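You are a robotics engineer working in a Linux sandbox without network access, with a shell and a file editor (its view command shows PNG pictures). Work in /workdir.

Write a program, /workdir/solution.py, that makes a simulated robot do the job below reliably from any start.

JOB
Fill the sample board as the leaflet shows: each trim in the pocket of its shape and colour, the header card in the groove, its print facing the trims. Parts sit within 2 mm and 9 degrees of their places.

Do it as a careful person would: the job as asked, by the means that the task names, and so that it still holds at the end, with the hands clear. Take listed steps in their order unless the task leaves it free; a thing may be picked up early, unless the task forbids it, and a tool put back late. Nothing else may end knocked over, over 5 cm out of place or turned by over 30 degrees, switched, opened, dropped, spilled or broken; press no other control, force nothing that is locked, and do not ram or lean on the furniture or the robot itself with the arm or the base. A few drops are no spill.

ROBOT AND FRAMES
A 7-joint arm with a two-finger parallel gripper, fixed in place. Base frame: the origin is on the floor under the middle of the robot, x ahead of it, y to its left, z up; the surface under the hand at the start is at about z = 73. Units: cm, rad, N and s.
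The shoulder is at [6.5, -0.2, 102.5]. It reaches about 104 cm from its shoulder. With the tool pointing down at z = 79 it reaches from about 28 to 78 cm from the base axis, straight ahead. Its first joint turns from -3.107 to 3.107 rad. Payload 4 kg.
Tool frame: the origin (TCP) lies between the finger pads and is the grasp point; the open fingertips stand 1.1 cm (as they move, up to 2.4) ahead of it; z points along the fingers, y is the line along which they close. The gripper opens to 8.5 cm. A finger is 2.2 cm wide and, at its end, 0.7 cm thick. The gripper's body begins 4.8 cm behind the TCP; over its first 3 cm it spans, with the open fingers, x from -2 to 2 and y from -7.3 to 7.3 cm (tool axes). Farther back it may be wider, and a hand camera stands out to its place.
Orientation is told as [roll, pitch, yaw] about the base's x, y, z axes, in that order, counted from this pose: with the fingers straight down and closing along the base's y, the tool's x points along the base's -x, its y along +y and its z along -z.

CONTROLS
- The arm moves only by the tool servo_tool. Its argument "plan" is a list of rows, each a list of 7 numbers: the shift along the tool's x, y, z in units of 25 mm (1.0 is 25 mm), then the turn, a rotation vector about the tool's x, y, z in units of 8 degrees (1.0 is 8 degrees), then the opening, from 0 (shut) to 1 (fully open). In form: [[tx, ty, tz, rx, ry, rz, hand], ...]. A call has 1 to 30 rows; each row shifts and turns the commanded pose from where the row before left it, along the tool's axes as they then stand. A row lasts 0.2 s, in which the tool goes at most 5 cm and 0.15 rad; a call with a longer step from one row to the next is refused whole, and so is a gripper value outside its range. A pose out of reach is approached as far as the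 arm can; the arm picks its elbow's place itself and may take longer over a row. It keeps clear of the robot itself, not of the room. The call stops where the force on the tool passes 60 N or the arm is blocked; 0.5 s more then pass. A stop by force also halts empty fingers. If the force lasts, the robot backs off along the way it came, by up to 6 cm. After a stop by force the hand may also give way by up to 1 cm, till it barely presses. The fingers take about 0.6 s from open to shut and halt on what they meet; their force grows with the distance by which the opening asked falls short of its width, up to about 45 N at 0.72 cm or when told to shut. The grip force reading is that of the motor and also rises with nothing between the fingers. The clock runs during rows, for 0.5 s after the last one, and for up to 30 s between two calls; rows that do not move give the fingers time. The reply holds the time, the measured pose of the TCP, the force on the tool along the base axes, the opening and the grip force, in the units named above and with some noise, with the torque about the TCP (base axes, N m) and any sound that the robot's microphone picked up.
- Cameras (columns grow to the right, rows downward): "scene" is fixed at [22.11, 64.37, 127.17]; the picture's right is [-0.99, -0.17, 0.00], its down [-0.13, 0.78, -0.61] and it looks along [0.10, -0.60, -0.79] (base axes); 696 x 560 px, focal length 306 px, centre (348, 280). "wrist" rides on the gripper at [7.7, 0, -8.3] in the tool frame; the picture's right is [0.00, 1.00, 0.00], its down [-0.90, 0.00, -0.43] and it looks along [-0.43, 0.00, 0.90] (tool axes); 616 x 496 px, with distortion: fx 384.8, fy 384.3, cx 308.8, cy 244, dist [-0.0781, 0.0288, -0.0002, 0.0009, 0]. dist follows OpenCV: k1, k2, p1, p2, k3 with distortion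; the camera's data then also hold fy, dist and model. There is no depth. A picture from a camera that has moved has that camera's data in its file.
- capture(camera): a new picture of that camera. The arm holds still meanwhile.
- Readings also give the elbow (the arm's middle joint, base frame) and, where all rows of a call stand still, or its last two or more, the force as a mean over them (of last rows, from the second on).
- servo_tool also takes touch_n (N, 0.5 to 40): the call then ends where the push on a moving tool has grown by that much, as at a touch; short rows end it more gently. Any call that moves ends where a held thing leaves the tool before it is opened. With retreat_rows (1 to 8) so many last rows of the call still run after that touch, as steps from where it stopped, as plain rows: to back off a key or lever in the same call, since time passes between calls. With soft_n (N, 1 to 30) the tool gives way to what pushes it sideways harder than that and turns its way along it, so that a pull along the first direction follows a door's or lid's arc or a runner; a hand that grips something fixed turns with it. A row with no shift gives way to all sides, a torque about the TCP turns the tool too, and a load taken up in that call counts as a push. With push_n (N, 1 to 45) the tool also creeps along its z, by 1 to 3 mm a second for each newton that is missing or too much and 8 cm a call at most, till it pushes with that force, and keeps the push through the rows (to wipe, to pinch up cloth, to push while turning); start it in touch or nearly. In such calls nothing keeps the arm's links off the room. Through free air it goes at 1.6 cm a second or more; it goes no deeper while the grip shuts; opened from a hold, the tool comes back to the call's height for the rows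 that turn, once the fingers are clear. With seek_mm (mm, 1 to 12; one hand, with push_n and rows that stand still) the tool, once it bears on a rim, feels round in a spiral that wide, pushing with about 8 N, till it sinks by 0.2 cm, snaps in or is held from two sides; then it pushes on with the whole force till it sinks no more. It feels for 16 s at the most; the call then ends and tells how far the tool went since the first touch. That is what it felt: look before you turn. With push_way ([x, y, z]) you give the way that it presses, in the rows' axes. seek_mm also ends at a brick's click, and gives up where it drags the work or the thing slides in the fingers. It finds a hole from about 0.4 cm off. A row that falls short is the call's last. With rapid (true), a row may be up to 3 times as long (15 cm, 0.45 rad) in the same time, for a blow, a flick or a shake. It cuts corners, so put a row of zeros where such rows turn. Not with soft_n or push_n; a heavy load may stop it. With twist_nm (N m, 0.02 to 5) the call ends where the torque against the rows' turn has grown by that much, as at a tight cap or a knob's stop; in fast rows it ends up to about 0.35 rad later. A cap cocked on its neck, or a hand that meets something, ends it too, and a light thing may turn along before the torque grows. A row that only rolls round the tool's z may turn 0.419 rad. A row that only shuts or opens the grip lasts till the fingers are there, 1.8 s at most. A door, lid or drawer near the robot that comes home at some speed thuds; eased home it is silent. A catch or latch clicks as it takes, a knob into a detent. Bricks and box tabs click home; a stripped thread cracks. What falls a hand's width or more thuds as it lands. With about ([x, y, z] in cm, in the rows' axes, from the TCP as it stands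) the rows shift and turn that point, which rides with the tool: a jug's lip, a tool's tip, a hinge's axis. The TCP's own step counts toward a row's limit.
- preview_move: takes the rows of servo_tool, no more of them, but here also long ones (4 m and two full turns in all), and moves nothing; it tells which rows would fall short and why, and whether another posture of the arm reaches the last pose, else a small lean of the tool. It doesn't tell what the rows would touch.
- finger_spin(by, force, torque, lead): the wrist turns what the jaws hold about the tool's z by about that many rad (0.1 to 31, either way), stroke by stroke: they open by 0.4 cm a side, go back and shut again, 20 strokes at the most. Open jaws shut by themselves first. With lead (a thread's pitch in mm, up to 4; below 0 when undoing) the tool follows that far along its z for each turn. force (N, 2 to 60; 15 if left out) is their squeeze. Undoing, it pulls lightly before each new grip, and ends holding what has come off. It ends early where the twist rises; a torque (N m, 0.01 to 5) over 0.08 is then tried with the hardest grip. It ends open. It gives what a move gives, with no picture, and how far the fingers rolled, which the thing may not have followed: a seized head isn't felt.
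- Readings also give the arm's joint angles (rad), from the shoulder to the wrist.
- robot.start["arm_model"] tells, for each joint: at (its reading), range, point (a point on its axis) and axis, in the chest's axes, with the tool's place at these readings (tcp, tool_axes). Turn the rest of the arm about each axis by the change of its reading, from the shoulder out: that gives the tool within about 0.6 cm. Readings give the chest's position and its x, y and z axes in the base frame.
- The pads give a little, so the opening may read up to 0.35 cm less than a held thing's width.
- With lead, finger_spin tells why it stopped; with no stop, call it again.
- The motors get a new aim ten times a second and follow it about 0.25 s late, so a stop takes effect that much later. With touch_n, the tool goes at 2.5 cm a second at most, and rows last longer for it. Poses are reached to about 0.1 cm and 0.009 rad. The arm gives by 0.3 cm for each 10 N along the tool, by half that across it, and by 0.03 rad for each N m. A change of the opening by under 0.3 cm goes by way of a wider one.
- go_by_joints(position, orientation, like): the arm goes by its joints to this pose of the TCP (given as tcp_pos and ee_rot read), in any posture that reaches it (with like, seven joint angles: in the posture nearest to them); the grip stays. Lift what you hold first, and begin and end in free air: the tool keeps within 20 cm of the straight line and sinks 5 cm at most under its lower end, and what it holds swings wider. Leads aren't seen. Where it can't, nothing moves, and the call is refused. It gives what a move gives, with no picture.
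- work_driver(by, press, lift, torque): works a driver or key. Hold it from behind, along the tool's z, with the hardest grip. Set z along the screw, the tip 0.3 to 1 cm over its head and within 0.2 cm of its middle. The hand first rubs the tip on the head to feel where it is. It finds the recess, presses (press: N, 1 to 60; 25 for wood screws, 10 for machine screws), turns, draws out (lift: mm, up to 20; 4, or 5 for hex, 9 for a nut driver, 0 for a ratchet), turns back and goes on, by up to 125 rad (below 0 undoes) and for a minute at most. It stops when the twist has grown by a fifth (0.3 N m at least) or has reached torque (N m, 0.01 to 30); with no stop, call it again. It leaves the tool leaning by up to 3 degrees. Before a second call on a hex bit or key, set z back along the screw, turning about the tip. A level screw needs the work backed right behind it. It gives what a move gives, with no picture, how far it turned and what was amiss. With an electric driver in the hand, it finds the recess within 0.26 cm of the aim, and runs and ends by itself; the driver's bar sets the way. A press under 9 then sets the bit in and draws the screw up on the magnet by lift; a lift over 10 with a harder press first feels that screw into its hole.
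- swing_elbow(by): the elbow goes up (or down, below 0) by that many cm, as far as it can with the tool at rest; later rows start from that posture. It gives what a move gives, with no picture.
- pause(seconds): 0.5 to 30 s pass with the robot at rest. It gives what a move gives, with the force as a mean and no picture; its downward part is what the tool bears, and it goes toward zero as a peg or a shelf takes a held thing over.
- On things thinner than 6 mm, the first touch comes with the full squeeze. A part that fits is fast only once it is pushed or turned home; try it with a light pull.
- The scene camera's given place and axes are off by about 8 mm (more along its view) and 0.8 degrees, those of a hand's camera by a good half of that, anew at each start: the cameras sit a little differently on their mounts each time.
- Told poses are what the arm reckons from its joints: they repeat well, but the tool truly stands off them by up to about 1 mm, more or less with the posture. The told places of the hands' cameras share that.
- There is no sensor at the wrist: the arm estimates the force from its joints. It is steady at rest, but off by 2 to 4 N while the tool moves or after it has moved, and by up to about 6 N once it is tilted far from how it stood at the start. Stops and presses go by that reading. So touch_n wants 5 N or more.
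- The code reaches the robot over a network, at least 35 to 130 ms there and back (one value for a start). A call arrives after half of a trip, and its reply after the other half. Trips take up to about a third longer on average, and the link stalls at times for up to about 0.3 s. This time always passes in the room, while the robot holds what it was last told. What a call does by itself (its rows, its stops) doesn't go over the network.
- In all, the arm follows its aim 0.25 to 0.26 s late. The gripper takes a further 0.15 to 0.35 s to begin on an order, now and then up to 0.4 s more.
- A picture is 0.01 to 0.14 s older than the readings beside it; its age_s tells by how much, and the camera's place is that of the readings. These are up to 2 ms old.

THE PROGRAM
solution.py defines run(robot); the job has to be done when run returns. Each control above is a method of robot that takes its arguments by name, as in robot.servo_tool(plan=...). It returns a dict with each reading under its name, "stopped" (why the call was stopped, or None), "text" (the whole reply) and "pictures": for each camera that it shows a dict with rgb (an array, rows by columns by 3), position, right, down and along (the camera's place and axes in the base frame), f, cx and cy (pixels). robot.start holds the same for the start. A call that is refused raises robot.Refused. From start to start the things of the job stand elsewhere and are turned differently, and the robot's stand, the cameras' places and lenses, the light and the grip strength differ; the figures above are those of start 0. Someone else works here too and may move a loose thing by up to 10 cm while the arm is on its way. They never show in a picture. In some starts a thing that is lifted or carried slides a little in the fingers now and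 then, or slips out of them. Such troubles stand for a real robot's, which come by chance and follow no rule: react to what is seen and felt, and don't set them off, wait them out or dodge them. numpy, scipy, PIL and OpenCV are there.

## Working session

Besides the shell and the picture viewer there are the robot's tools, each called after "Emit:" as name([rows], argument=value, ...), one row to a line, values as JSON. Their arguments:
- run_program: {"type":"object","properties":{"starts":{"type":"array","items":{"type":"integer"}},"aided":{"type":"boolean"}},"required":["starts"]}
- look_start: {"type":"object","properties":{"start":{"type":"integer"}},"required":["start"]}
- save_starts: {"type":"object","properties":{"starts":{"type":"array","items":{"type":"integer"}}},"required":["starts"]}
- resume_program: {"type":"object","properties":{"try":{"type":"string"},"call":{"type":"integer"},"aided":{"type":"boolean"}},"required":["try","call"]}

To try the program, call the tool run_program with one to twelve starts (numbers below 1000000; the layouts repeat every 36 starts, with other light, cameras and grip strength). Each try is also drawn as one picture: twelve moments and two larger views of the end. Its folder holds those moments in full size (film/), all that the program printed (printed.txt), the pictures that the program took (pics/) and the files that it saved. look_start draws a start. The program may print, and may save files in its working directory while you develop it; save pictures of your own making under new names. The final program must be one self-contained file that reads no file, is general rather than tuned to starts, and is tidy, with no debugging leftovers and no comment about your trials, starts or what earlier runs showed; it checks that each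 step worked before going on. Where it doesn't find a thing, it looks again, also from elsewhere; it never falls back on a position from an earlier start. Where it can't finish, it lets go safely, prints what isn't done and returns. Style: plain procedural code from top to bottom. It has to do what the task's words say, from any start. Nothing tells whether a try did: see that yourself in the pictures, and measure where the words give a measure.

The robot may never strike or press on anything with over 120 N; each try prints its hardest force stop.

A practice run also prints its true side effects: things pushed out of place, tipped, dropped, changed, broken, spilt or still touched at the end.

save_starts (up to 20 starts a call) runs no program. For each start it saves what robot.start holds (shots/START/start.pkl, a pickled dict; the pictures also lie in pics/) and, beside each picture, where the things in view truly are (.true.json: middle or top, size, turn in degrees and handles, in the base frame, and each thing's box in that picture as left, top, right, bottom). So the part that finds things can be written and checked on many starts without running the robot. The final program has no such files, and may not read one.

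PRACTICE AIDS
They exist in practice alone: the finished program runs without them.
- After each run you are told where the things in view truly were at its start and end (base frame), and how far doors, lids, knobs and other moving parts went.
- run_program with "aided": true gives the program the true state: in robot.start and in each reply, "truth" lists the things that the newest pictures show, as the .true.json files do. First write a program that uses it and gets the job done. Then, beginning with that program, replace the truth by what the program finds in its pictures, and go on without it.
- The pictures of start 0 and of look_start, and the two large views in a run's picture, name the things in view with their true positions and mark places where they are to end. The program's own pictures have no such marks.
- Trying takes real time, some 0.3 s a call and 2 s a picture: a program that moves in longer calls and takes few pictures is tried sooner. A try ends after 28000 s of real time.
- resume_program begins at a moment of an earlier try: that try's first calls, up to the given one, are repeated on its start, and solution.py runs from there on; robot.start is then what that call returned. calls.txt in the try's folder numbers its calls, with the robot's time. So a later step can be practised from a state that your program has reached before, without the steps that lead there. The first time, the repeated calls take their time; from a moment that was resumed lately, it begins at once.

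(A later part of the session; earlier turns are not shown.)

View /workdir/v/wr1.png

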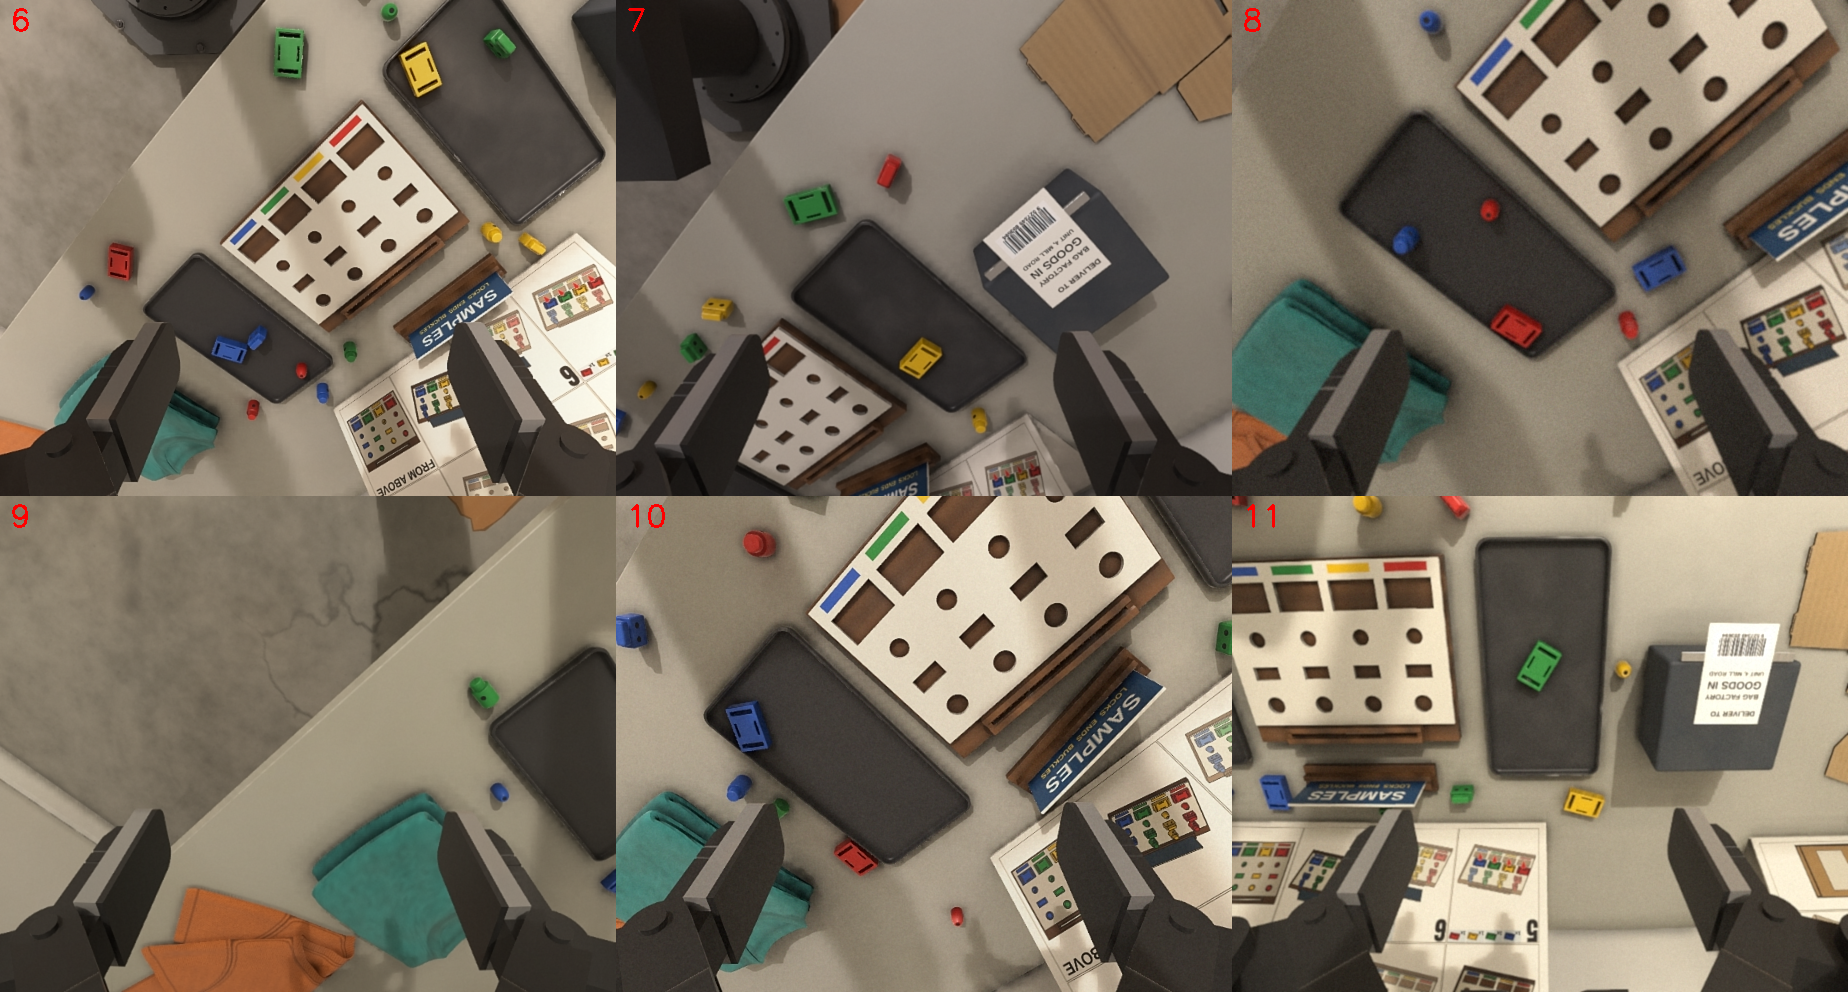

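View /workdir/v/sc1.png

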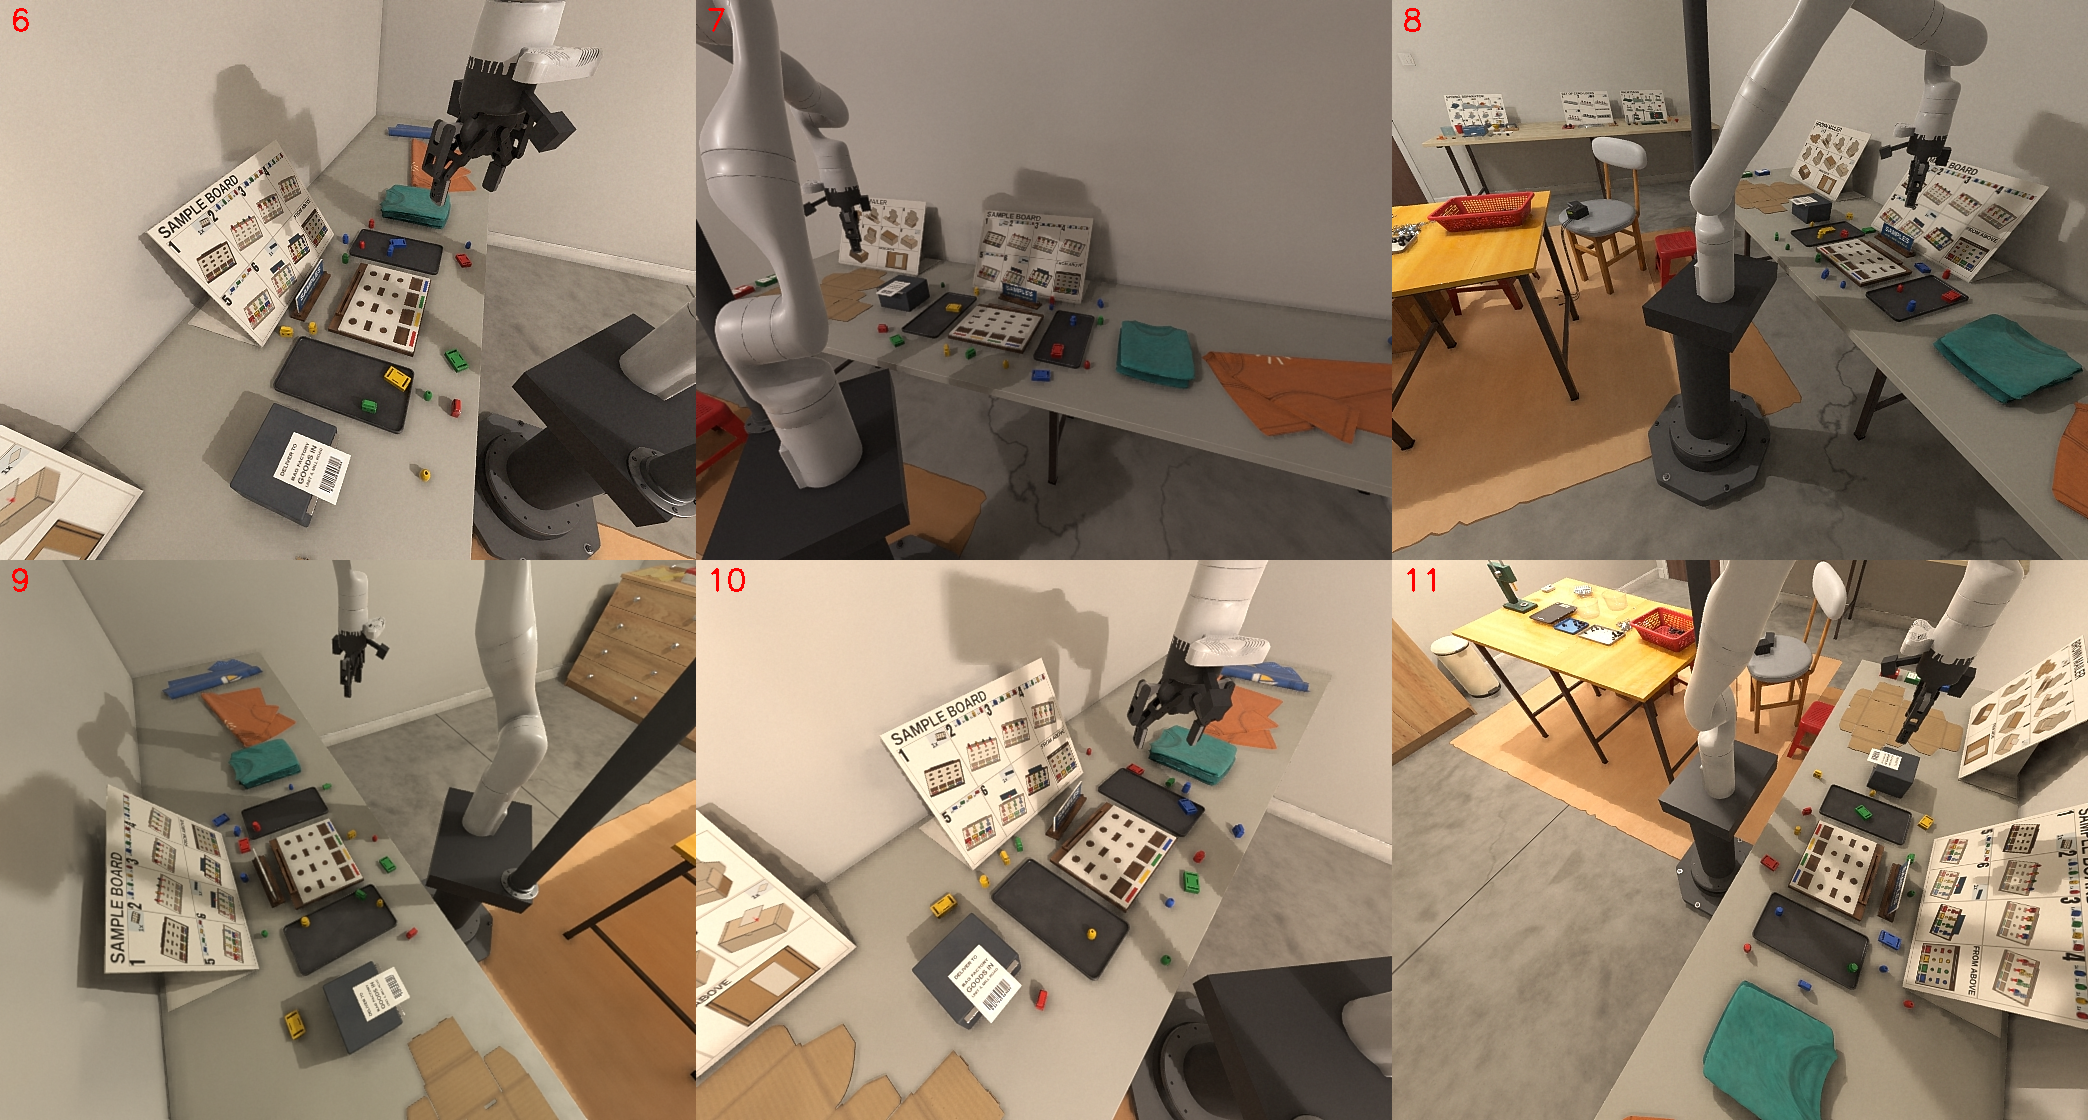

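```bash
cd /workdir; mkdir -p dev; cat > dev/base.py <<'EOF'
import numpy as np, cv2, pickle, time
from scipy.spatial.transform import Rotation as Rot
R0=np.diag([-1.,1.,-1.])
S={}
def pose(r): return np.array(r['tcp_pos'],float), Rot.from_euler('xyz',r['ee_rot']).as_matrix()@R0
def ori(yaw,pitch=0,roll=0): return Rot.from_euler('xyz',[roll,pitch,yaw],degrees=True).as_matrix()@R0
def rows_to(p,R,p1,R1,hand,step=4.0,astep=0.14):
    rv=Rot.from_matrix(R.T@R1).as_rotvec()
    n=int(max(1,np.ceil(np.linalg.norm(p1-p)/step),np.ceil(np.linalg.norm(rv)/astep)))
    rows=[];Rc=R
    for i in range(n):
        rows.append(list(Rc.T@(p1-p)/n/2.5)+list(np.degrees(rv)/n/8)+[hand]); Rc=Rc@Rot.from_rotvec(rv/n).as_matrix()
    return [[float(x) for x in r] for r in rows]
def move(robot,p1,R1,hand=1.0,step=4.0,astep=0.14,still=0,**kw):
    p,R=pose(S['r']); rows=rows_to(p,R,np.array(p1,float),R1,hand,step,astep)+[[0,0,0,0,0,0,hand]]*still
    for i in range(0,len(rows),30):
        S['r']=robot.servo_tool(plan=rows[i:i+30],**kw)
        if S['r']['stopped']: break
    p,R=pose(S['r'])
    print('move',np.round(p1,2),'err',np.round(p-p1,2),np.round(Rot.from_matrix(R@R1.T).as_rotvec(),3),S['r']['stopped'],'t',S['r']['time'],'F',S['r']['contact_force'],'op',S['r']['opening'],S['r']['finger_force'],list(S['r'].get('pictures',{})))
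    return S['r']
def snap(robot,name,cam='wrist'):
    r=robot.capture(camera=cam)
    pickle.dump(dict(r),open(name+'.pkl','wb'))
    return r
EOF
cat dev/base.py > solution.py; cat >> solution.py <<'EOF'
def run(robot):
    S['r']=robot.start
    print(robot.start.get('truth'))
    t=time.time()
    r=move(robot,[45,0,104],ori(0))
    print(r['text'],time.time()-t, r.keys())
    r=snap(robot,'a0'); print(r['text'],r.keys(),time.time()-t); print(r.get('truth'))
    move(robot,[48,-2,92],ori(0)); r=snap(robot,'a1');print(r.get('truth'))
    move(robot,[48,-2,86],ori(0)); r=snap(robot,'a2');print(r.get('truth'))
    move(robot,[50,-2,92],ori(0,25)); r=snap(robot,'a3');print(r.get('truth'))
    move(robot,[52,-3,102],ori(0,-30)); r=snap(robot,'a4');print(r.get('truth'))
    k=5
    for y in (10,0,-12):
      for x,z in ((60,88),(67,101)):
        move(robot,[x,y,z],ori(0,-30)); r=snap(robot,f'a{k}');k+=1
    print(r.get('truth'))
    move(robot,[50,0,104],ori(0))
    print(robot.preview_move(plan=[[-12,0,8,0,0,0,1],[-2,0,0,0,0,0,1]]))
EOF
```

```text
(no output)
```

Emit:
run_program(starts=[3], aided=true)

```text
start 3: the program ran to its end; ended at 19 s after 24 calls; force stops 0; side effects: none; picture: runs/003_start3/film.png
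truly, at the start (base frame, cm): red buckle middle [32.0, -11.8, 73.6], turned -78.0 degrees; yellow buckle middle [30.0, 4.7, 73.6], turned 7.0 degrees; green buckle middle [37.5, 29.3, 73.6], turned -100.0 degrees; blue buckle middle [47.6, -30.2, 74.0], turned 152.0 degrees; red bell end middle [65.7, -28.8, 74.0], turned 54.0 degrees; yellow bell end middle [44.4, 18.4, 74.4], turned -23.0 degrees; green bell end middle [66.2, 22.8, 74.0], turned -177.0 degrees; blue bell end middle [33.5, -31.3, 74.0], turned 51.0 degrees; red twin lock middle [28.1, 13.8, 74.3], turned -2.0 degrees; yellow twin lock middle [65.4, 26.6, 74.3], turned 31.0 degrees; green twin lock middle [52.6, 25.2, 74.3], turned 177.0 degrees; blue twin lock middle [29.4, -26.2, 74.3], turned -179.0 degrees; red drum lock middle [40.9, -22.3, 74.8], turned 76.0 degrees; yellow drum lock middle [31.3, 20.0, 74.4], turned -72.0 degrees; green drum lock middle [29.8, -5.2, 74.4], turned -148.0 degrees; blue drum lock middle [38.1, -27.2, 74.8], turned 64.0 degrees
truly, at the end (base frame, cm): red buckle middle [32.0, -11.8, 73.6], turned -78.0 degrees; yellow buckle middle [30.0, 4.7, 73.6], turned 7.0 degrees; green buckle middle [37.5, 29.3, 73.6], turned -100.0 degrees; blue buckle middle [47.6, -30.2, 74.0], turned 152.0 degrees; red bell end middle [65.7, -28.8, 74.0], turned 54.0 degrees; yellow bell end middle [44.4, 18.4, 74.4], turned -23.0 degrees; green bell end middle [66.2, 22.8, 74.0], turned -177.0 degrees; blue bell end middle [33.5, -31.3, 74.0], turned 51.0 degrees; red twin lock middle [28.1, 13.8, 74.3], turned -2.0 degrees; yellow twin lock middle [65.4, 26.6, 74.3], turned 31.0 degrees; green twin lock middle [52.6, 25.2, 74.3], turned 177.0 degrees; blue twin lock middle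 [29.4, -26.2, 74.3], turned -179.0 degrees; red drum lock middle [40.9, -22.3, 74.8], turned 76.0 degrees; yellow drum lock middle [31.3, 20.0, 74.4], turned -72.0 degrees; green drum lock middle [29.8, -5.2, 74.4], turned -148.0 degrees; blue drum lock middle [38.1, -27.2, 74.8], turned 64.0 degrees
th the tool turned by [0.0, -0.524, 0.0] rad about the base axes)', 'would fall short': 'row 1, 2 (row 1: joint 7 at its end (1 is at the shoulder); short by 2.3 cm and 0.0 rad; no clear posture reaches the last pose from here; it does with the tool turned by [0.0, -0.524, 0.0] rad about the base axes)', 'truth': [{'name': 'red buckle', 'centre': [32.0, -11.8, 73.6], 'size': [4.4, 2.7, 1.2], 'yaw': -78.0, 'tilt': 0, 'foot_top_z': [73.0, 74.2]}, {'name': 'yellow buckle', 'centre': [30.0, 4.7, 73.6], 'size': [4.4, 2.7, 1.2], 'yaw': 7.0, 'tilt': 0, 'foot_top_z': [73.0, 74.2]}, {'name': 'green buckle', 'centre': [37.5, 29.3, 73.6], 'size': [4.4, 2.7, 1.2], 'yaw': -100.0, 'tilt': 0, 'foot_top_z': [73.0, 74.2]}, {'name': 'blue buckle', 'centre': [47.6, -30.2, 74.0], 'size': [4.4, 2.7, 1.2], 'yaw': 152.0, 'tilt': 0, 'foot_top_z': [73.4, 74.6]}, {'name': 'red bell end', 'centre': [65.7, -28.8, 74.0], 'size': [1.5, 1.5, 2.0], 'yaw': 54.0, 'tilt': 0, 'foot_top_z': [73.0, 75.0]}, {'name': 'yellow bell end', 'centre': [44.4, 18.4, 74.4], 'size': [1.5, 1.5, 2.0], 'yaw': -23.0, 'tilt': 0, 'foot_top_z': [73.4, 75.4]}, {'name': 'blue bell end', 'centre': [33.5, -31.3, 74.0], 'size': [1.5, 1.5, 2.0], 'yaw': 51.0, 'tilt': 0, 'foot_top_z': [73.0, 75.0]}, {'name': 'red twin lock', 'centre': [28.1, 13.8, 74.3], 'size': [2.6, 1.3, 2.6], 'yaw': -2.0, 'tilt': 0, 'foot_top_z': [73.0, 75.6]}, {'name': 'yellow twin lock', 'centre': [65.4, 26.6, 74.3], 'size': [2.6, 1.3, 2.6], 'yaw': 31.0, 'tilt': 0,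 'foot_top_z': [73.0, 75.6]}, {'name': 'green twin lock', 'centre': [52.6, 25.2, 74.3], 'size': [2.6, 1.3, 2.6], 'yaw': 177.0, 'tilt': 0, 'foot_top_z': [73.0, 75.6]}, {'name': 'blue twin lock', 'centre': [29.4, -26.2, 74.3], 'size': [2.6, 1.3, 2.6], 'yaw': -179.0, 'tilt': 0, 'foot_top_z': [73.0, 75.6]}, {'name': 'red drum lock', 'centre': [40.9, -22.3, 74.8], 'size': [1.8, 1.8, 2.8], 'yaw': 76.0, 'tilt': 0, 'foot_top_z': [73.4, 76.2]}, {'name': 'yellow drum lock', 'centre': [31.3, 20.0, 74.4], 'size': [1.8, 1.8, 2.8], 'yaw': -72.0, 'tilt': 0, 'foot_top_z': [73.0, 75.8]}, {'name': 'green drum lock', 'centre': [29.8, -5.2, 74.4], 'size': [1.8, 1.8, 2.8], 'yaw': -148.0, 'tilt': 0, 'foot_top_z': [73.0, 75.8]}, {'name': 'blue drum lock', 'centre': [38.1, -27.2, 74.8], 'size': [1.8, 1.8, 2.8], 'yaw': 64.0, 'tilt': 0, 'foot_top_z': [73.4, 76.2]}, {'name': 'header card', 'centre': [61.6, -3.8, 76.5], 'size': [14.0, 0.3, 5.5], 'yaw': -93.0, 'tilt': 0, 'foot_top_z': [73.8, 79.3]}], 'pictures': {}}
```

```bash
cd /workdir; ls runs runs/*; ls runs/003_start3/pics; cut -c1-400 runs/003_start3/printed.txt; cat runs/003_start3/calls.txt | cut -c1-200
```

```text
runs:
003_start3

runs/003_start3:
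a0.pkl
a1.pkl
a10.pkl
a2.pkl
a3.pkl
a4.pkl
a5.pkl
a6.pkl
a7.pkl
a8.pkl
a9.pkl
calls.txt
film
film.png
pics
printed.txt
solution.py
000_scene.json
000_scene.png
000_wrist.json
000_wrist.png
002_wrist.json
002_wrist.png
004_wrist.json
004_wrist.png
006_wrist.json
006_wrist.png
009_wrist.json
009_wrist.png
011_wrist.json
011_wrist.png
013_wrist.json
013_wrist.png
016_wrist.json
016_wrist.png
018_wrist.json
018_wrist.png
020_wrist.json
020_wrist.png
022_wrist.json
022_wrist.png
025_wrist.json
025_wrist.png
[{'name': 'red buckle', 'centre': [32.0, -11.8, 73.6], 'size': [4.4, 2.7, 1.2], 'yaw': -78.0, 'tilt': 0, 'foot_top_z': [73.0, 74.2]}, {'name': 'yellow buckle', 'centre': [30.0, 4.7, 73.6], 'size': [4.4, 2.7, 1.2], 'yaw': 7.0, 'tilt': 0, 'foot_top_z': [73.0, 74.2]}, {'name': 'green buckle', 'centre': [37.5, 29.3, 73.6], 'size': [4.4, 2.7, 1.2], 'yaw': -100.0, 'tilt': 0, 'foot_top_z': [73.0, 74.2]},
move [ 45   0 104] err [-0.04  0.07  0.  ] [ 0.005 -0.001  0.002] None t 1.2 F [-1.7, 0.3, 1.1] op 8.53 0.0 []
time: 1.2
tcp_pos: [44.96, 0.07, 104.0]
ee_rot: [0.005, -0.001, 0.002]
contact_force: [-1.7, 0.3, 1.1]
torque: [-0.03, -0.27, -0.11]
opening: 8.53
finger_force: 0.0
joint angles: [-0.808, 0.417, -1.155, 1.616, 0.384, 1.361, 2.749]
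elbow: [16.8, -12.6, 141.19]
joints allow a turn about the tool's z of: [6.283, -1.047]
chest position: [0.01, -0.0, 102.46]
chest axes: [[1.0, 0.0, 0.0], [0.0, 1.0, -0.0001], [0.0, 0.0001, 1.0]] 0.3965413570404053 dict_keys(['stopped', 'text', 'time', 'tcp_pos', 'ee_rot', 'contact_force', 'torque', 'opening', 'finger_force', 'joint angles', 'elbow', "joints allow a turn about the tool's z of", 'chest position', 'chest axes', 'truth', 'pictures'])
taken dict_keys(['stopped', 'text', 'taken', 'truth', 'pictures']) 1.1543889045715332
[{'name': 'red buckle', 'centre': [32.0, -11.8, 73.6], 'size': [4.4, 2.7, 1.2], 'yaw': -78.0, 'tilt': 0, 'foot_top_z': [73.0, 74.2]}, {'name': 'yellow buckle', 'centre': [30.0, 4.7, 73.6], 'size': [4.4, 2.7, 1.2], 'yaw': 7.0, 'tilt': 0, 'foot_top_z': [73.0, 74.2]}, {'name': 'green buckle', 'centre': [37.5, 29.3, 73.6], 'size': [4.4, 2.7, 1.2], 'yaw': -100.0, 'tilt': 0, 'foot_top_z': [73.0, 74.2]},
move [48 -2 92] err [ 0.02 -0.03 -0.06] [-0.003 -0.     0.002] None t 2.6 F [0.2, 1.8, 0.4] op 8.53 0.0 []
[{'name': 'red buckle', 'centre': [32.0, -11.8, 73.6], 'size': [4.4, 2.7, 1.2], 'yaw': -78.0, 'tilt': 0, 'foot_top_z': [73.0, 74.2]}, {'name': 'yellow buckle', 'centre': [30.0, 4.7, 73.6], 'size': [4.4, 2.7, 1.2], 'yaw': 7.0, 'tilt': 0, 'foot_top_z': [73.0, 74.2]}, {'name': 'green buckle', 'centre': [37.5, 29.3, 73.6], 'size': [4.4, 2.7, 1.2], 'yaw': -100.0, 'tilt': 0, 'foot_top_z': [73.0, 74.2]},
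move [48 -2 86] err [ 0.   -0.09  0.1 ] [-0.003 -0.002 -0.   ] None t 3.8 F [-0.4, 0.2, 0.5] op 8.53 0.0 []
[{'name': 'red buckle', 'centre': [32.0, -11.8, 73.6], 'size': [4.4, 2.7, 1.2], 'yaw': -78.0, 'tilt': 0, 'foot_top_z': [73.0, 74.2]}, {'name': 'yellow buckle', 'centre': [30.0, 4.7, 73.6], 'size': [4.4, 2.7, 1.2], 'yaw': 7.0, 'tilt': 0, 'foot_top_z': [73.0, 74.2]}, {'name': 'green buckle', 'centre': [37.5, 29.3, 73.6], 'size': [4.4, 2.7, 1.2], 'yaw': -100.0, 'tilt': 0, 'foot_top_z': [73.0, 74.2]},
move [50 -2 92] err [ 0.05 -0.01 -0.06] [ 0.001  0.002 -0.007] None t 5.3 F [0.5, 1.2, 1.1] op 8.53 0.1 []
[{'name': 'red buckle', 'centre': [32.0, -11.8, 73.6], 'size': [4.4, 2.7, 1.2], 'yaw': -78.0, 'tilt': 0, 'foot_top_z': [73.0, 74.2]}, {'name': 'yellow buckle', 'centre': [30.0, 4.7, 73.6], 'size': [4.4, 2.7, 1.2], 'yaw': 7.0, 'tilt': 0, 'foot_top_z': [73.0, 74.2]}, {'name': 'green buckle', 'centre': [37.5, 29.3, 73.6], 'size': [4.4, 2.7, 1.2], 'yaw': -100.0, 'tilt': 0, 'foot_top_z': [73.0, 74.2]},
move [ 52  -3 102] err [-0.02 -0.07  0.03] [ 0. -0.  0.] None t 7.3 F [0.0, -1.1, 1.4] op 8.53 0.2 []
[{'name': 'red buckle', 'centre': [32.0, -11.8, 73.6], 'size': [4.4, 2.7, 1.2], 'yaw': -78.0, 'tilt': 0, 'foot_top_z': [73.0, 74.2]}, {'name': 'yellow buckle', 'centre': [30.0, 4.7, 73.6], 'size': [4.4, 2.7, 1.2], 'yaw': 7.0, 'tilt': 0, 'foot_top_z': [73.0, 74.2]}, {'name': 'green buckle', 'centre': [37.5, 29.3, 73.6], 'size': [4.4, 2.7, 1.2], 'yaw': -100.0, 'tilt': 0, 'foot_top_z': [73.0, 74.2]},
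move [60 10 88] err [-0.03  0.12 -0.02] [0.002 0.004 0.001] None t 9.2 F [-0.2, 0.5, 0.4] op 8.53 0.1 []
move [ 67  10 101] err [-0.11 -0.09  0.13] [0.003 0.004 0.001] None t 10.6 F [1.2, -0.2, 0.6] op 8.53 0.1 []
move [60  0 88] err [ 0.12 -0.01 -0.1 ] [-0.003 -0.006  0.003] None t 12.3 F [-0.9, -0.7, 0.5] op 8.53 0.1 []
move [ 67   0 101] err [-0.03  0.08  0.01] [ 0.003  0.002 -0.005] None t 13.8 F [0.1, 0.0, 0.5] op 8.53 0.0 []
move [ 60 -12  88] err [ 0.1  -0.01  0.05] [ 0.    -0.001  0.002] None t 15.4 F [-0.4, -0.8, 0.1] op 8.53 0.0 []
move [ 67 -12 101] err [-0.05 -0.09 -0.05] [-0.002  0.004 -0.001] None t 16.8 F [1.5, 0.2, -1.2] op 8.53 0.1 []
[{'name': 'red buckle', 'centre': [32.0, -11.8, 73.6], 'size': [4.4, 2.7, 1.2], 'yaw': -78.0, 'tilt': 0, 'foot_top_z': [73.0, 74.2]}, {'name': 'yellow buckle', 'centre': [30.0, 4.7, 73.6], 'size': [4.4, 2.7, 1.2], 'yaw': 7.0, 'tilt': 0, 'foot_top_z': [73.0, 74.2]}, {'name': 'green buckle', 'centre': [37.5, 29.3, 73.6], 'size': [4.4, 2.7, 1.2], 'yaw': -100.0, 'tilt': 0, 'foot_top_z': [73.0, 74.2]},
move [ 50   0 104] err [ 0.02 -0.02 -0.05] [-0.003 -0.011 -0.   ] None t 18.7 F [0.0, -0.9, 0.6] op 8.53 0.1 []
{'stopped': None, 'text': 'would fall short: row 1, 2 (row 1: joint 7 at its end (1 is at the shoulder); short by 2.3 cm and 0.0 rad; no clear posture reaches the last pose from here; it does with the tool turned by [0.0, -0.524, 0.0] rad about the base axes)', 'would fall short': 'row 1, 2 (row 1: joint 7 at its end (1 is at the shoulder); short by 2.3 cm and 0.0 rad; no clear posture reaches the
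1 1.2 s servo_tool
2 1.2 s capture
3 2.6 s servo_tool
4 2.7 s capture
5 3.8 s servo_tool
6 3.9 s capture
7 5.3 s servo_tool
8 5.3 s capture
9 7.3 s servo_tool
10 7.4 s capture
11 9.2 s servo_tool
12 9.2 s capture
13 10.6 s servo_tool
14 10.7 s capture
15 12.3 s servo_tool
16 12.3 s capture
17 13.8 s servo_tool
18 13.8 s capture
19 15.4 s servo_tool
20 15.5 s capture
21 16.8 s servo_tool
22 16.9 s capture
23 18.7 s servo_tool
24 18.8 s preview_move
```

```bash
cd /workdir; cat > dev/mont.py <<'EOF'
import sys,pickle,cv2,numpy as np
def load(f):
    if f.endswith('.pkl'):
        d=pickle.load(open(f,'rb')); return list(d['pictures'].values())[0]['rgb'][:,:,::-1].copy()
    return cv2.imread(f)
def mont(ims,cols):
    h=max(i.shape[0] for i in ims);w=max(i.shape[1] for i in ims)
    ims=[cv2.copyMakeBorder(i,0,h-i.shape[0],0,w-i.shape[1],0) for i in ims]
    while len(ims)%cols: ims.append(np.zeros_like(ims[0]))
    return np.vstack([np.hstack(ims[i:i+cols]) for i in range(0,len(ims),cols)])
if __name__=='__main__':
    out,cols,sc,rot=sys.argv[1],int(sys.argv[2]),float(sys.argv[3]),int(sys.argv[4])
    ims=[]
    for f in sys.argv[5:]:
        a=load(f)
        if rot: a=a[::-1,::-1].copy()
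        a=cv2.resize(a,None,fx=sc,fy=sc,interpolation=cv2.INTER_CUBIC if sc>1 else cv2.INTER_AREA)
        cv2.putText(a,f.split('/')[-1][:-4],(5,15),0,.5,(0,0,255),1)
        ims.append(a)
    cv2.imwrite(out,mont(ims,cols))
EOF
cd runs/003_start3; python3 ../../dev/mont.py ../../v/a.png 3 1 1 a6.pkl a8.pkl a10.pkl a5.pkl a7.pkl a9.pkl;  python3 ../../dev/mont.py ../../v/b.png 2 1 0 a1.pkl a2.pkl a3.pkl a4.pkl
```

```text
(no output)
```

View /workdir/v/a.png

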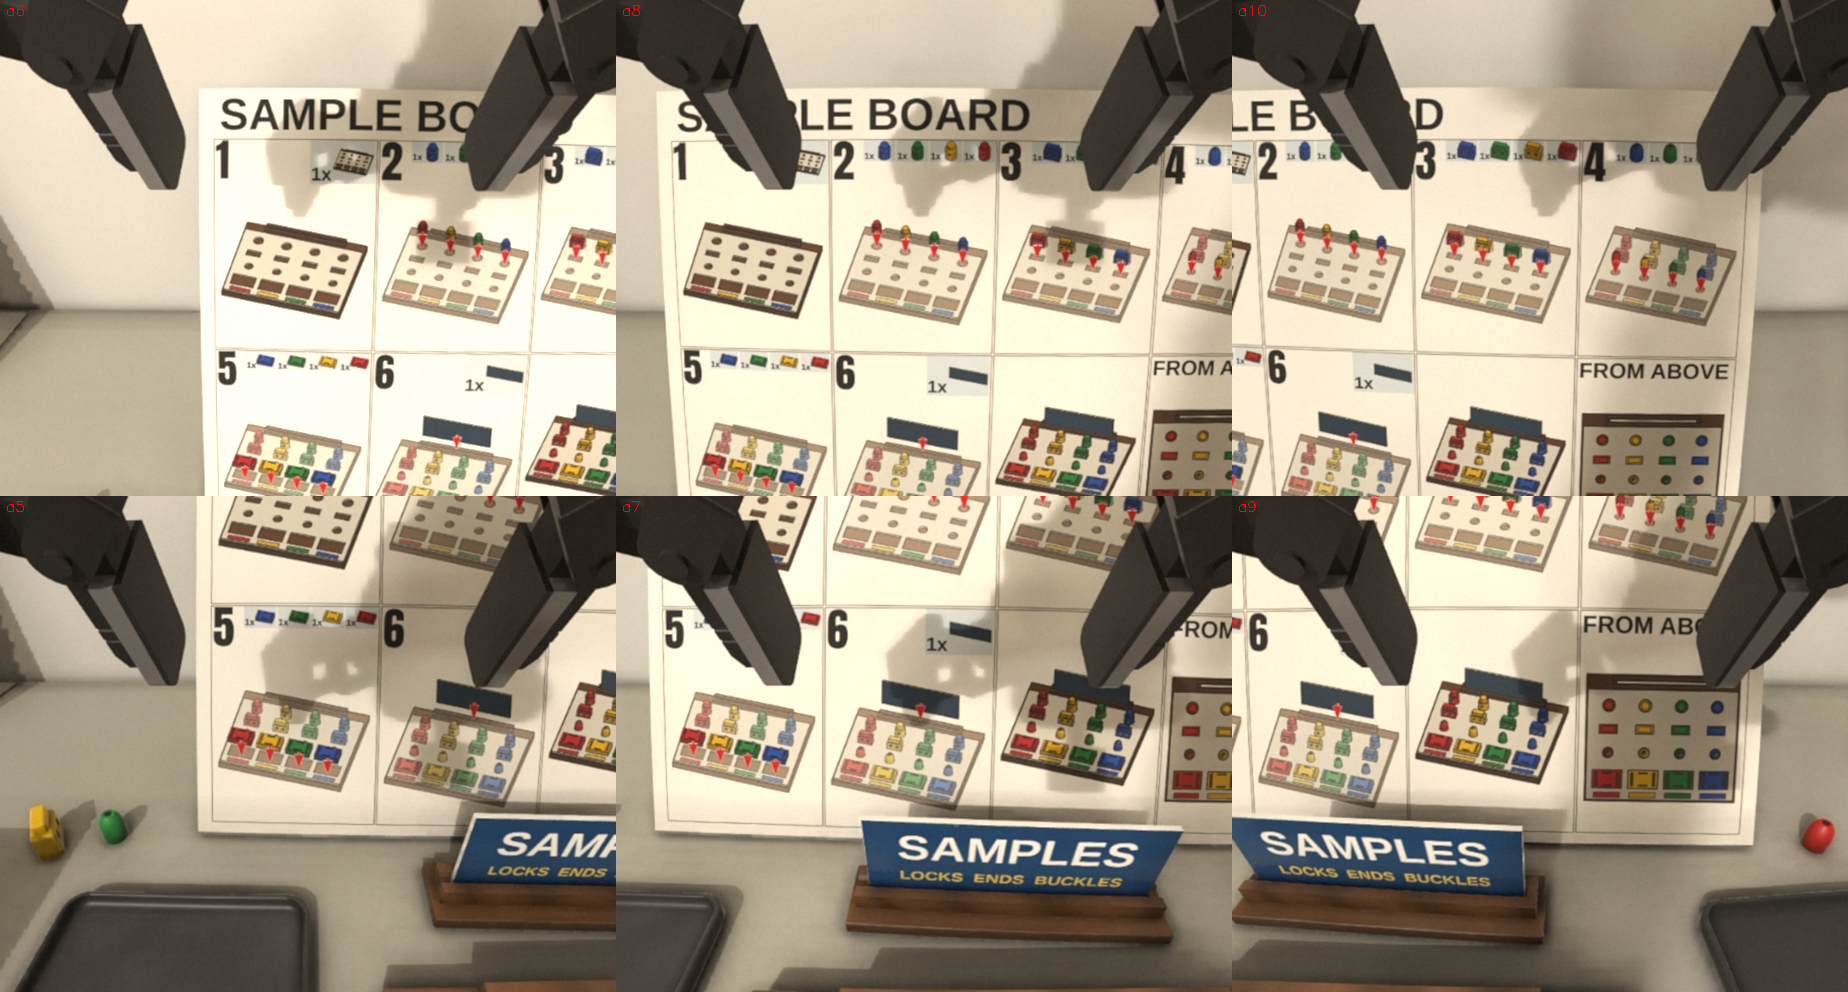

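View /workdir/v/b.png

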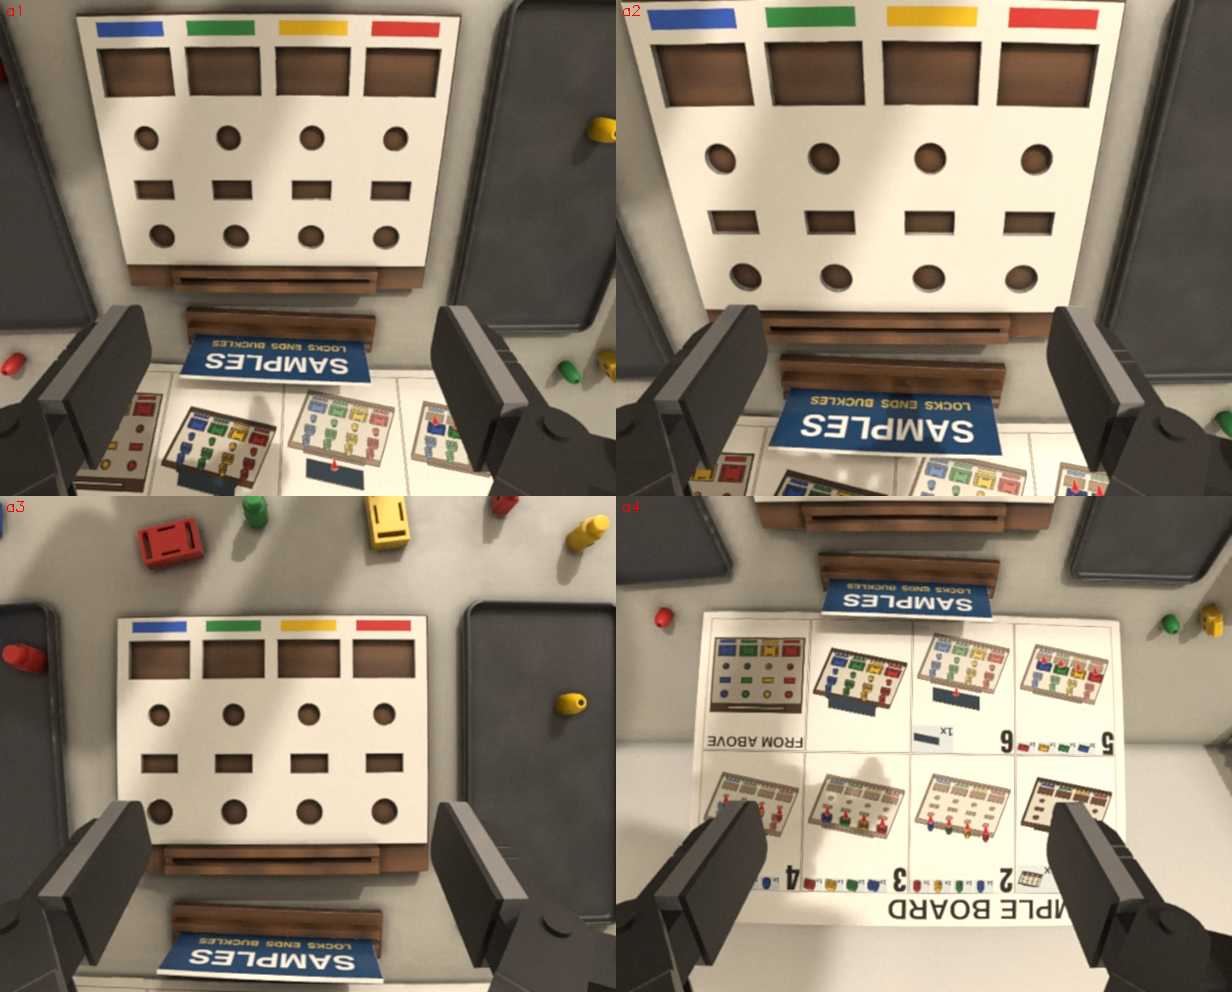

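```bash
cd /workdir; cat >> dev/base.py <<'EOF'
CAMP=np.array([7.7,0,-8.3]); CAMA=np.array([-0.4303,0,0.9027])
def look(robot,target,dist,R,name,hand=1.0):
    p=np.array(target,float)-R@CAMA*dist-R@CAMP
    move(robot,p,R,hand); return snap2(robot,name)
def snap2(robot,name,cam='wrist'):
    r=dict(S['r']); r.update(robot.capture(camera=cam))
    pickle.dump(r,open(name+'.pkl','wb'))
    return r
EOF
cat dev/base.py > solution.py; cat >> solution.py <<'EOF'
def run(robot):
    S['r']=robot.start
    t0=time.time()
    B=[45,-1.5,74.5]
    k=0
    for yaw,pit,d in [(-10,0,30),(-10,25,27),(-50,0,24),(-90,0,22),(-90,25,30),(-135,-10,28),(-180,0,21),(-180,20,28),(-225,0,30),(-270,0,22),(-270,20,28),(-180,0,34),(-90,-15,28)]:
        look(robot,B,d,ori(yaw,pit),f'b{k:02d}');k+=1
        print(S['r']['joint angles'],S['r']["joints allow a turn about the tool's z of"])
    print('real',time.time()-t0)
    move(robot,[45,-1.5,86],ori(-90))
    for o in (1,.8,.6,.5,.4,.3,.2,.1,0):
        S['r']=robot.servo_tool(plan=[[0,0,0,0,0,0,o]]*3); print(o,S['r']['opening'],S['r']['finger_force'],S['r']['tcp_pos'],S['r']['ee_rot'],S['r']['time'])
        snap2(robot,f'f{int(o*10):02d}')
    print('small steps')
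    for d in [0.02]*6+[-0.05]*4+[0.1]*3+[-0.3,0.3,1,-1,0,0]:
        S['r']=robot.servo_tool(plan=[[d/2.5,0,0,0,0,0,1]]); print(d,S['r']['tcp_pos'],S['r']['ee_rot'],S['r']['contact_force'])
    print('corrections')
    for i in range(5): move(robot,[47,0,85],ori(-90))
    for i in range(5): move(robot,[47,0,85-i],ori(-90),step=0.25)
    T={t['name']:t for t in robot.start['truth']}
    for nm,tag in (('yellow bell end','be'),('yellow drum lock','dr'),('red twin lock','tw'),('yellow buckle','bu')):
        c=np.array(T[nm]['centre']); k=0
        move(robot,c+[0,0,12],ori(-30))
        for yaw,pit,d in [(0,0,16),(0,-20,16),(-45,0,16),(-90,0,16),(-90,-20,16),(-90,25,18),(-180,0,16)]:
            look(robot,c,d,ori(yaw,pit),f'{tag}{k}');k+=1
        move(robot,c+[0,0,12],ori(-90))
    print('real',time.time()-t0)
EOF
python3 -c "
import sys;sys.path.insert(0,'dev')
from base import *
for pit,d in ((0,16),(-20,16),(25,18)):
    R=ori(0,pit);print(-R@CAMA*d-R@CAMP,-R@CAMA*d)
"
```

```text
[0.8152 0.     6.1432] [-6.8848  0.     14.4432]
[-1.33506072  0.          6.05153453] [-11.40946109   0.          11.21742818]
[3.31807714 0.         7.22306495] [-0.15276125  0.         17.99958019]
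```

Emit:
run_program(starts=[3], aided=true)

```text
start 3: the program ran to its end; ended at 136 s after 138 calls; force stops 0; side effects: none; picture: runs/004_start3/film.png
truly, at the start (base frame, cm): red buckle middle [32.0, -11.8, 73.6], turned -78.0 degrees; yellow buckle middle [30.0, 4.7, 73.6], turned 7.0 degrees; green buckle middle [37.5, 29.3, 73.6], turned -100.0 degrees; blue buckle middle [47.6, -30.2, 74.0], turned 152.0 degrees; red bell end middle [65.7, -28.8, 74.0], turned 54.0 degrees; yellow bell end middle [44.4, 18.4, 74.4], turned -23.0 degrees; green bell end middle [66.2, 22.8, 74.0], turned -177.0 degrees; blue bell end middle [33.5, -31.3, 74.0], turned 51.0 degrees; red twin lock middle [28.1, 13.8, 74.3], turned -2.0 degrees; yellow twin lock middle [65.4, 26.6, 74.3], turned 31.0 degrees; green twin lock middle [52.6, 25.2, 74.3], turned 177.0 degrees; blue twin lock middle [29.4, -26.2, 74.3], turned -179.0 degrees; red drum lock middle [40.9, -22.3, 74.8], turned 76.0 degrees; yellow drum lock middle [31.3, 20.0, 74.4], turned -72.0 degrees; green drum lock middle [29.8, -5.2, 74.4], turned -148.0 degrees; blue drum lock middle [38.1, -27.2, 74.8], turned 64.0 degrees
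truly, at the end (base frame, cm): red buckle middle [32.0, -11.8, 73.6], turned -78.0 degrees; yellow buckle middle [30.0, 4.7, 73.6], turned 7.0 degrees; blue buckle middle [47.6, -30.2, 74.0], turned 152.0 degrees; red bell end middle [65.7, -28.8, 74.0], turned 54.0 degrees; blue bell end middle [33.5, -31.3, 74.0], turned 51.0 degrees; red twin lock middle [28.1, 13.8, 74.3], turned -2.0 degrees; yellow twin lock middle [65.4, 26.6, 74.3], turned 31.0 degrees; green twin lock middle [52.6, 25.2, 74.3], turned 177.0 degrees; blue twin lock middle [29.4, -26.2, 74.3], turned -179.0 degrees; red drum lock middle [40.9, -22.3, 74.8], turned 76.0 degrees; green drum lock middle [29.8, -5.2, 74.4], turned -148.0 degrees; blue drum lock middle [38.1, -27.2, 74.8], turned 64.0 degrees; header card middle [61.6, -3.8, 76.5], turned -93.0 degrees; sample board middle [47.3, -4.0, 74.2], turned -90.0 degrees; black trim tray middle [49.0, 16.8, 73.5], turned -90.0 degrees; card holder middle [61.6, -3.8, 73.9], turned -93.0 degrees
p 8.53 0.0 []
move [31.3  16.68 81.62] err [-0.02  0.01 -0.04] [-0.003 -0.002 -0.001] None t 96.7 F [0.6, -1.6, 2.7] op 8.53 0.1 []
move [30.48 20.   80.54] err [0.03 0.02 0.05] [-0.     0.005  0.002] None t 99.9 F [0.9, -0.1, 0.6] op 8.53 0.1 []
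move [31.3 20.  86.4] err [-0.02  0.   -0.11] [-0.002 -0.004 -0.004] None t 102.9 F [0.3, -0.5, 0.1] op 8.53 0.0 []
move [28.1 13.8 86.3] err [ 0.   -0.06  0.02] [0.004 0.003 0.006] None t 105.1 F [0.9, 0.9, 0.1] op 8.53 0.1 []
move [28.92 13.8  80.44] err [-0.03  0.05 -0.04] [-0.002  0.002 -0.004] None t 106.5 F [-0.1, 1.1, 1.5] op 8.53 0.1 []
move [26.76 13.8  80.35] err [1.41 0.02 0.06] [ 0.     0.218 -0.003] None t 107.9 F [0.2, 0.0, 0.3] op 8.53 0.0 []
move [28.68 13.22 80.44] err [-0.06  0.05 -0.07] [-0.004 -0.001 -0.006] None t 109.7 F [-0.3, 0.4, 1.3] op 8.53 0.0 []
move [28.1  12.98 80.44] err [ 0.02 -0.03  0.11] [ 0.004 -0.002  0.004] None t 111.6 F [1.2, -0.7, -0.3] op 8.53 0.0 []
move [28.1  15.14 80.35] err [ 0.03 -0.06 -0.03] [ 0.002  0.004 -0.002] None t 112.9 F [0.0, 1.3, 0.6] op 8.53 0.0 []
move [28.1  10.48 81.52] err [0.06 0.05 0.01] [-0.003  0.002  0.007] None t 118.2 F [-0.2, 0.9, 1.7] op 8.53 0.1 []
move [27.28 13.8  80.44] err [ 0.9  -3.29  1.08] [ 0.337 -0.338  1.531] None t 119.0 F [1.0, 0.2, 1.9] op 8.53 0.1 []
move [28.1 13.8 86.3] err [ 0.05  0.1  -0.03] [-0.005  0.002  0.004] None t 120.7 F [-0.4, -0.7, -0.2] op 8.53 0.0 []
move [30.   4.7 85.6] err [-0.04 -0.04 -0.02] [ 0.01  -0.    -0.001] None t 122.9 F [-0.4, 1.7, 0.5] op 8.53 0.0 []
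move [30.82  4.7  79.74] err [-0.03 -0.11  0.01] [-0.007 -0.     0.004] None t 124.2 F [0.2, 0.0, 0.9] op 8.53 0.1 []
move [28.66  4.7  79.65] err [1.69 0.03 0.17] [-0.009  0.255 -0.002] None t 125.6 F [0.4, 0.2, -0.3] op 8.53 0.0 []
move [30.58  4.12 79.74] err [ 0.06 -0.02 -0.02] [ 0.004  0.001 -0.004] None t 127.5 F [0.0, 0.8, 1.5] op 8.53 0.2 []
move [30.    3.88 79.74] err [-0.07  0.02 -0.06] [-0.005  0.002 -0.002] None t 129.3 F [0.1, 0.1, -0.2] op 8.53 0.0 []
move [30.    6.04 79.65] err [ 0.02 -0.01  0.02] [ 0.007 -0.005  0.003] None t 130.6 F [0.4, -0.7, -0.6] op 8.53 0.0 []
move [30.    1.38 80.82] err [ 0.05 -0.01  0.02] [-0.002 -0.006 -0.001] None t 132.4 F [0.9, 0.7, 1.0] op 8.53 0.0 []
move [29.18  4.7  79.74] err [ 0.61 -2.11  0.81] [ 0.217 -0.207  0.966] None t 134.4 F [2.1, -0.2, 1.4] op 8.53 0.1 []
move [30.   4.7 85.6] err [-0.03  0.1   0.01] [-0.002 -0.005  0.004] None t 136.0 F [0.2, 1.5, 1.1] op 8.53 0.1 []
real 78.17157196998596
```

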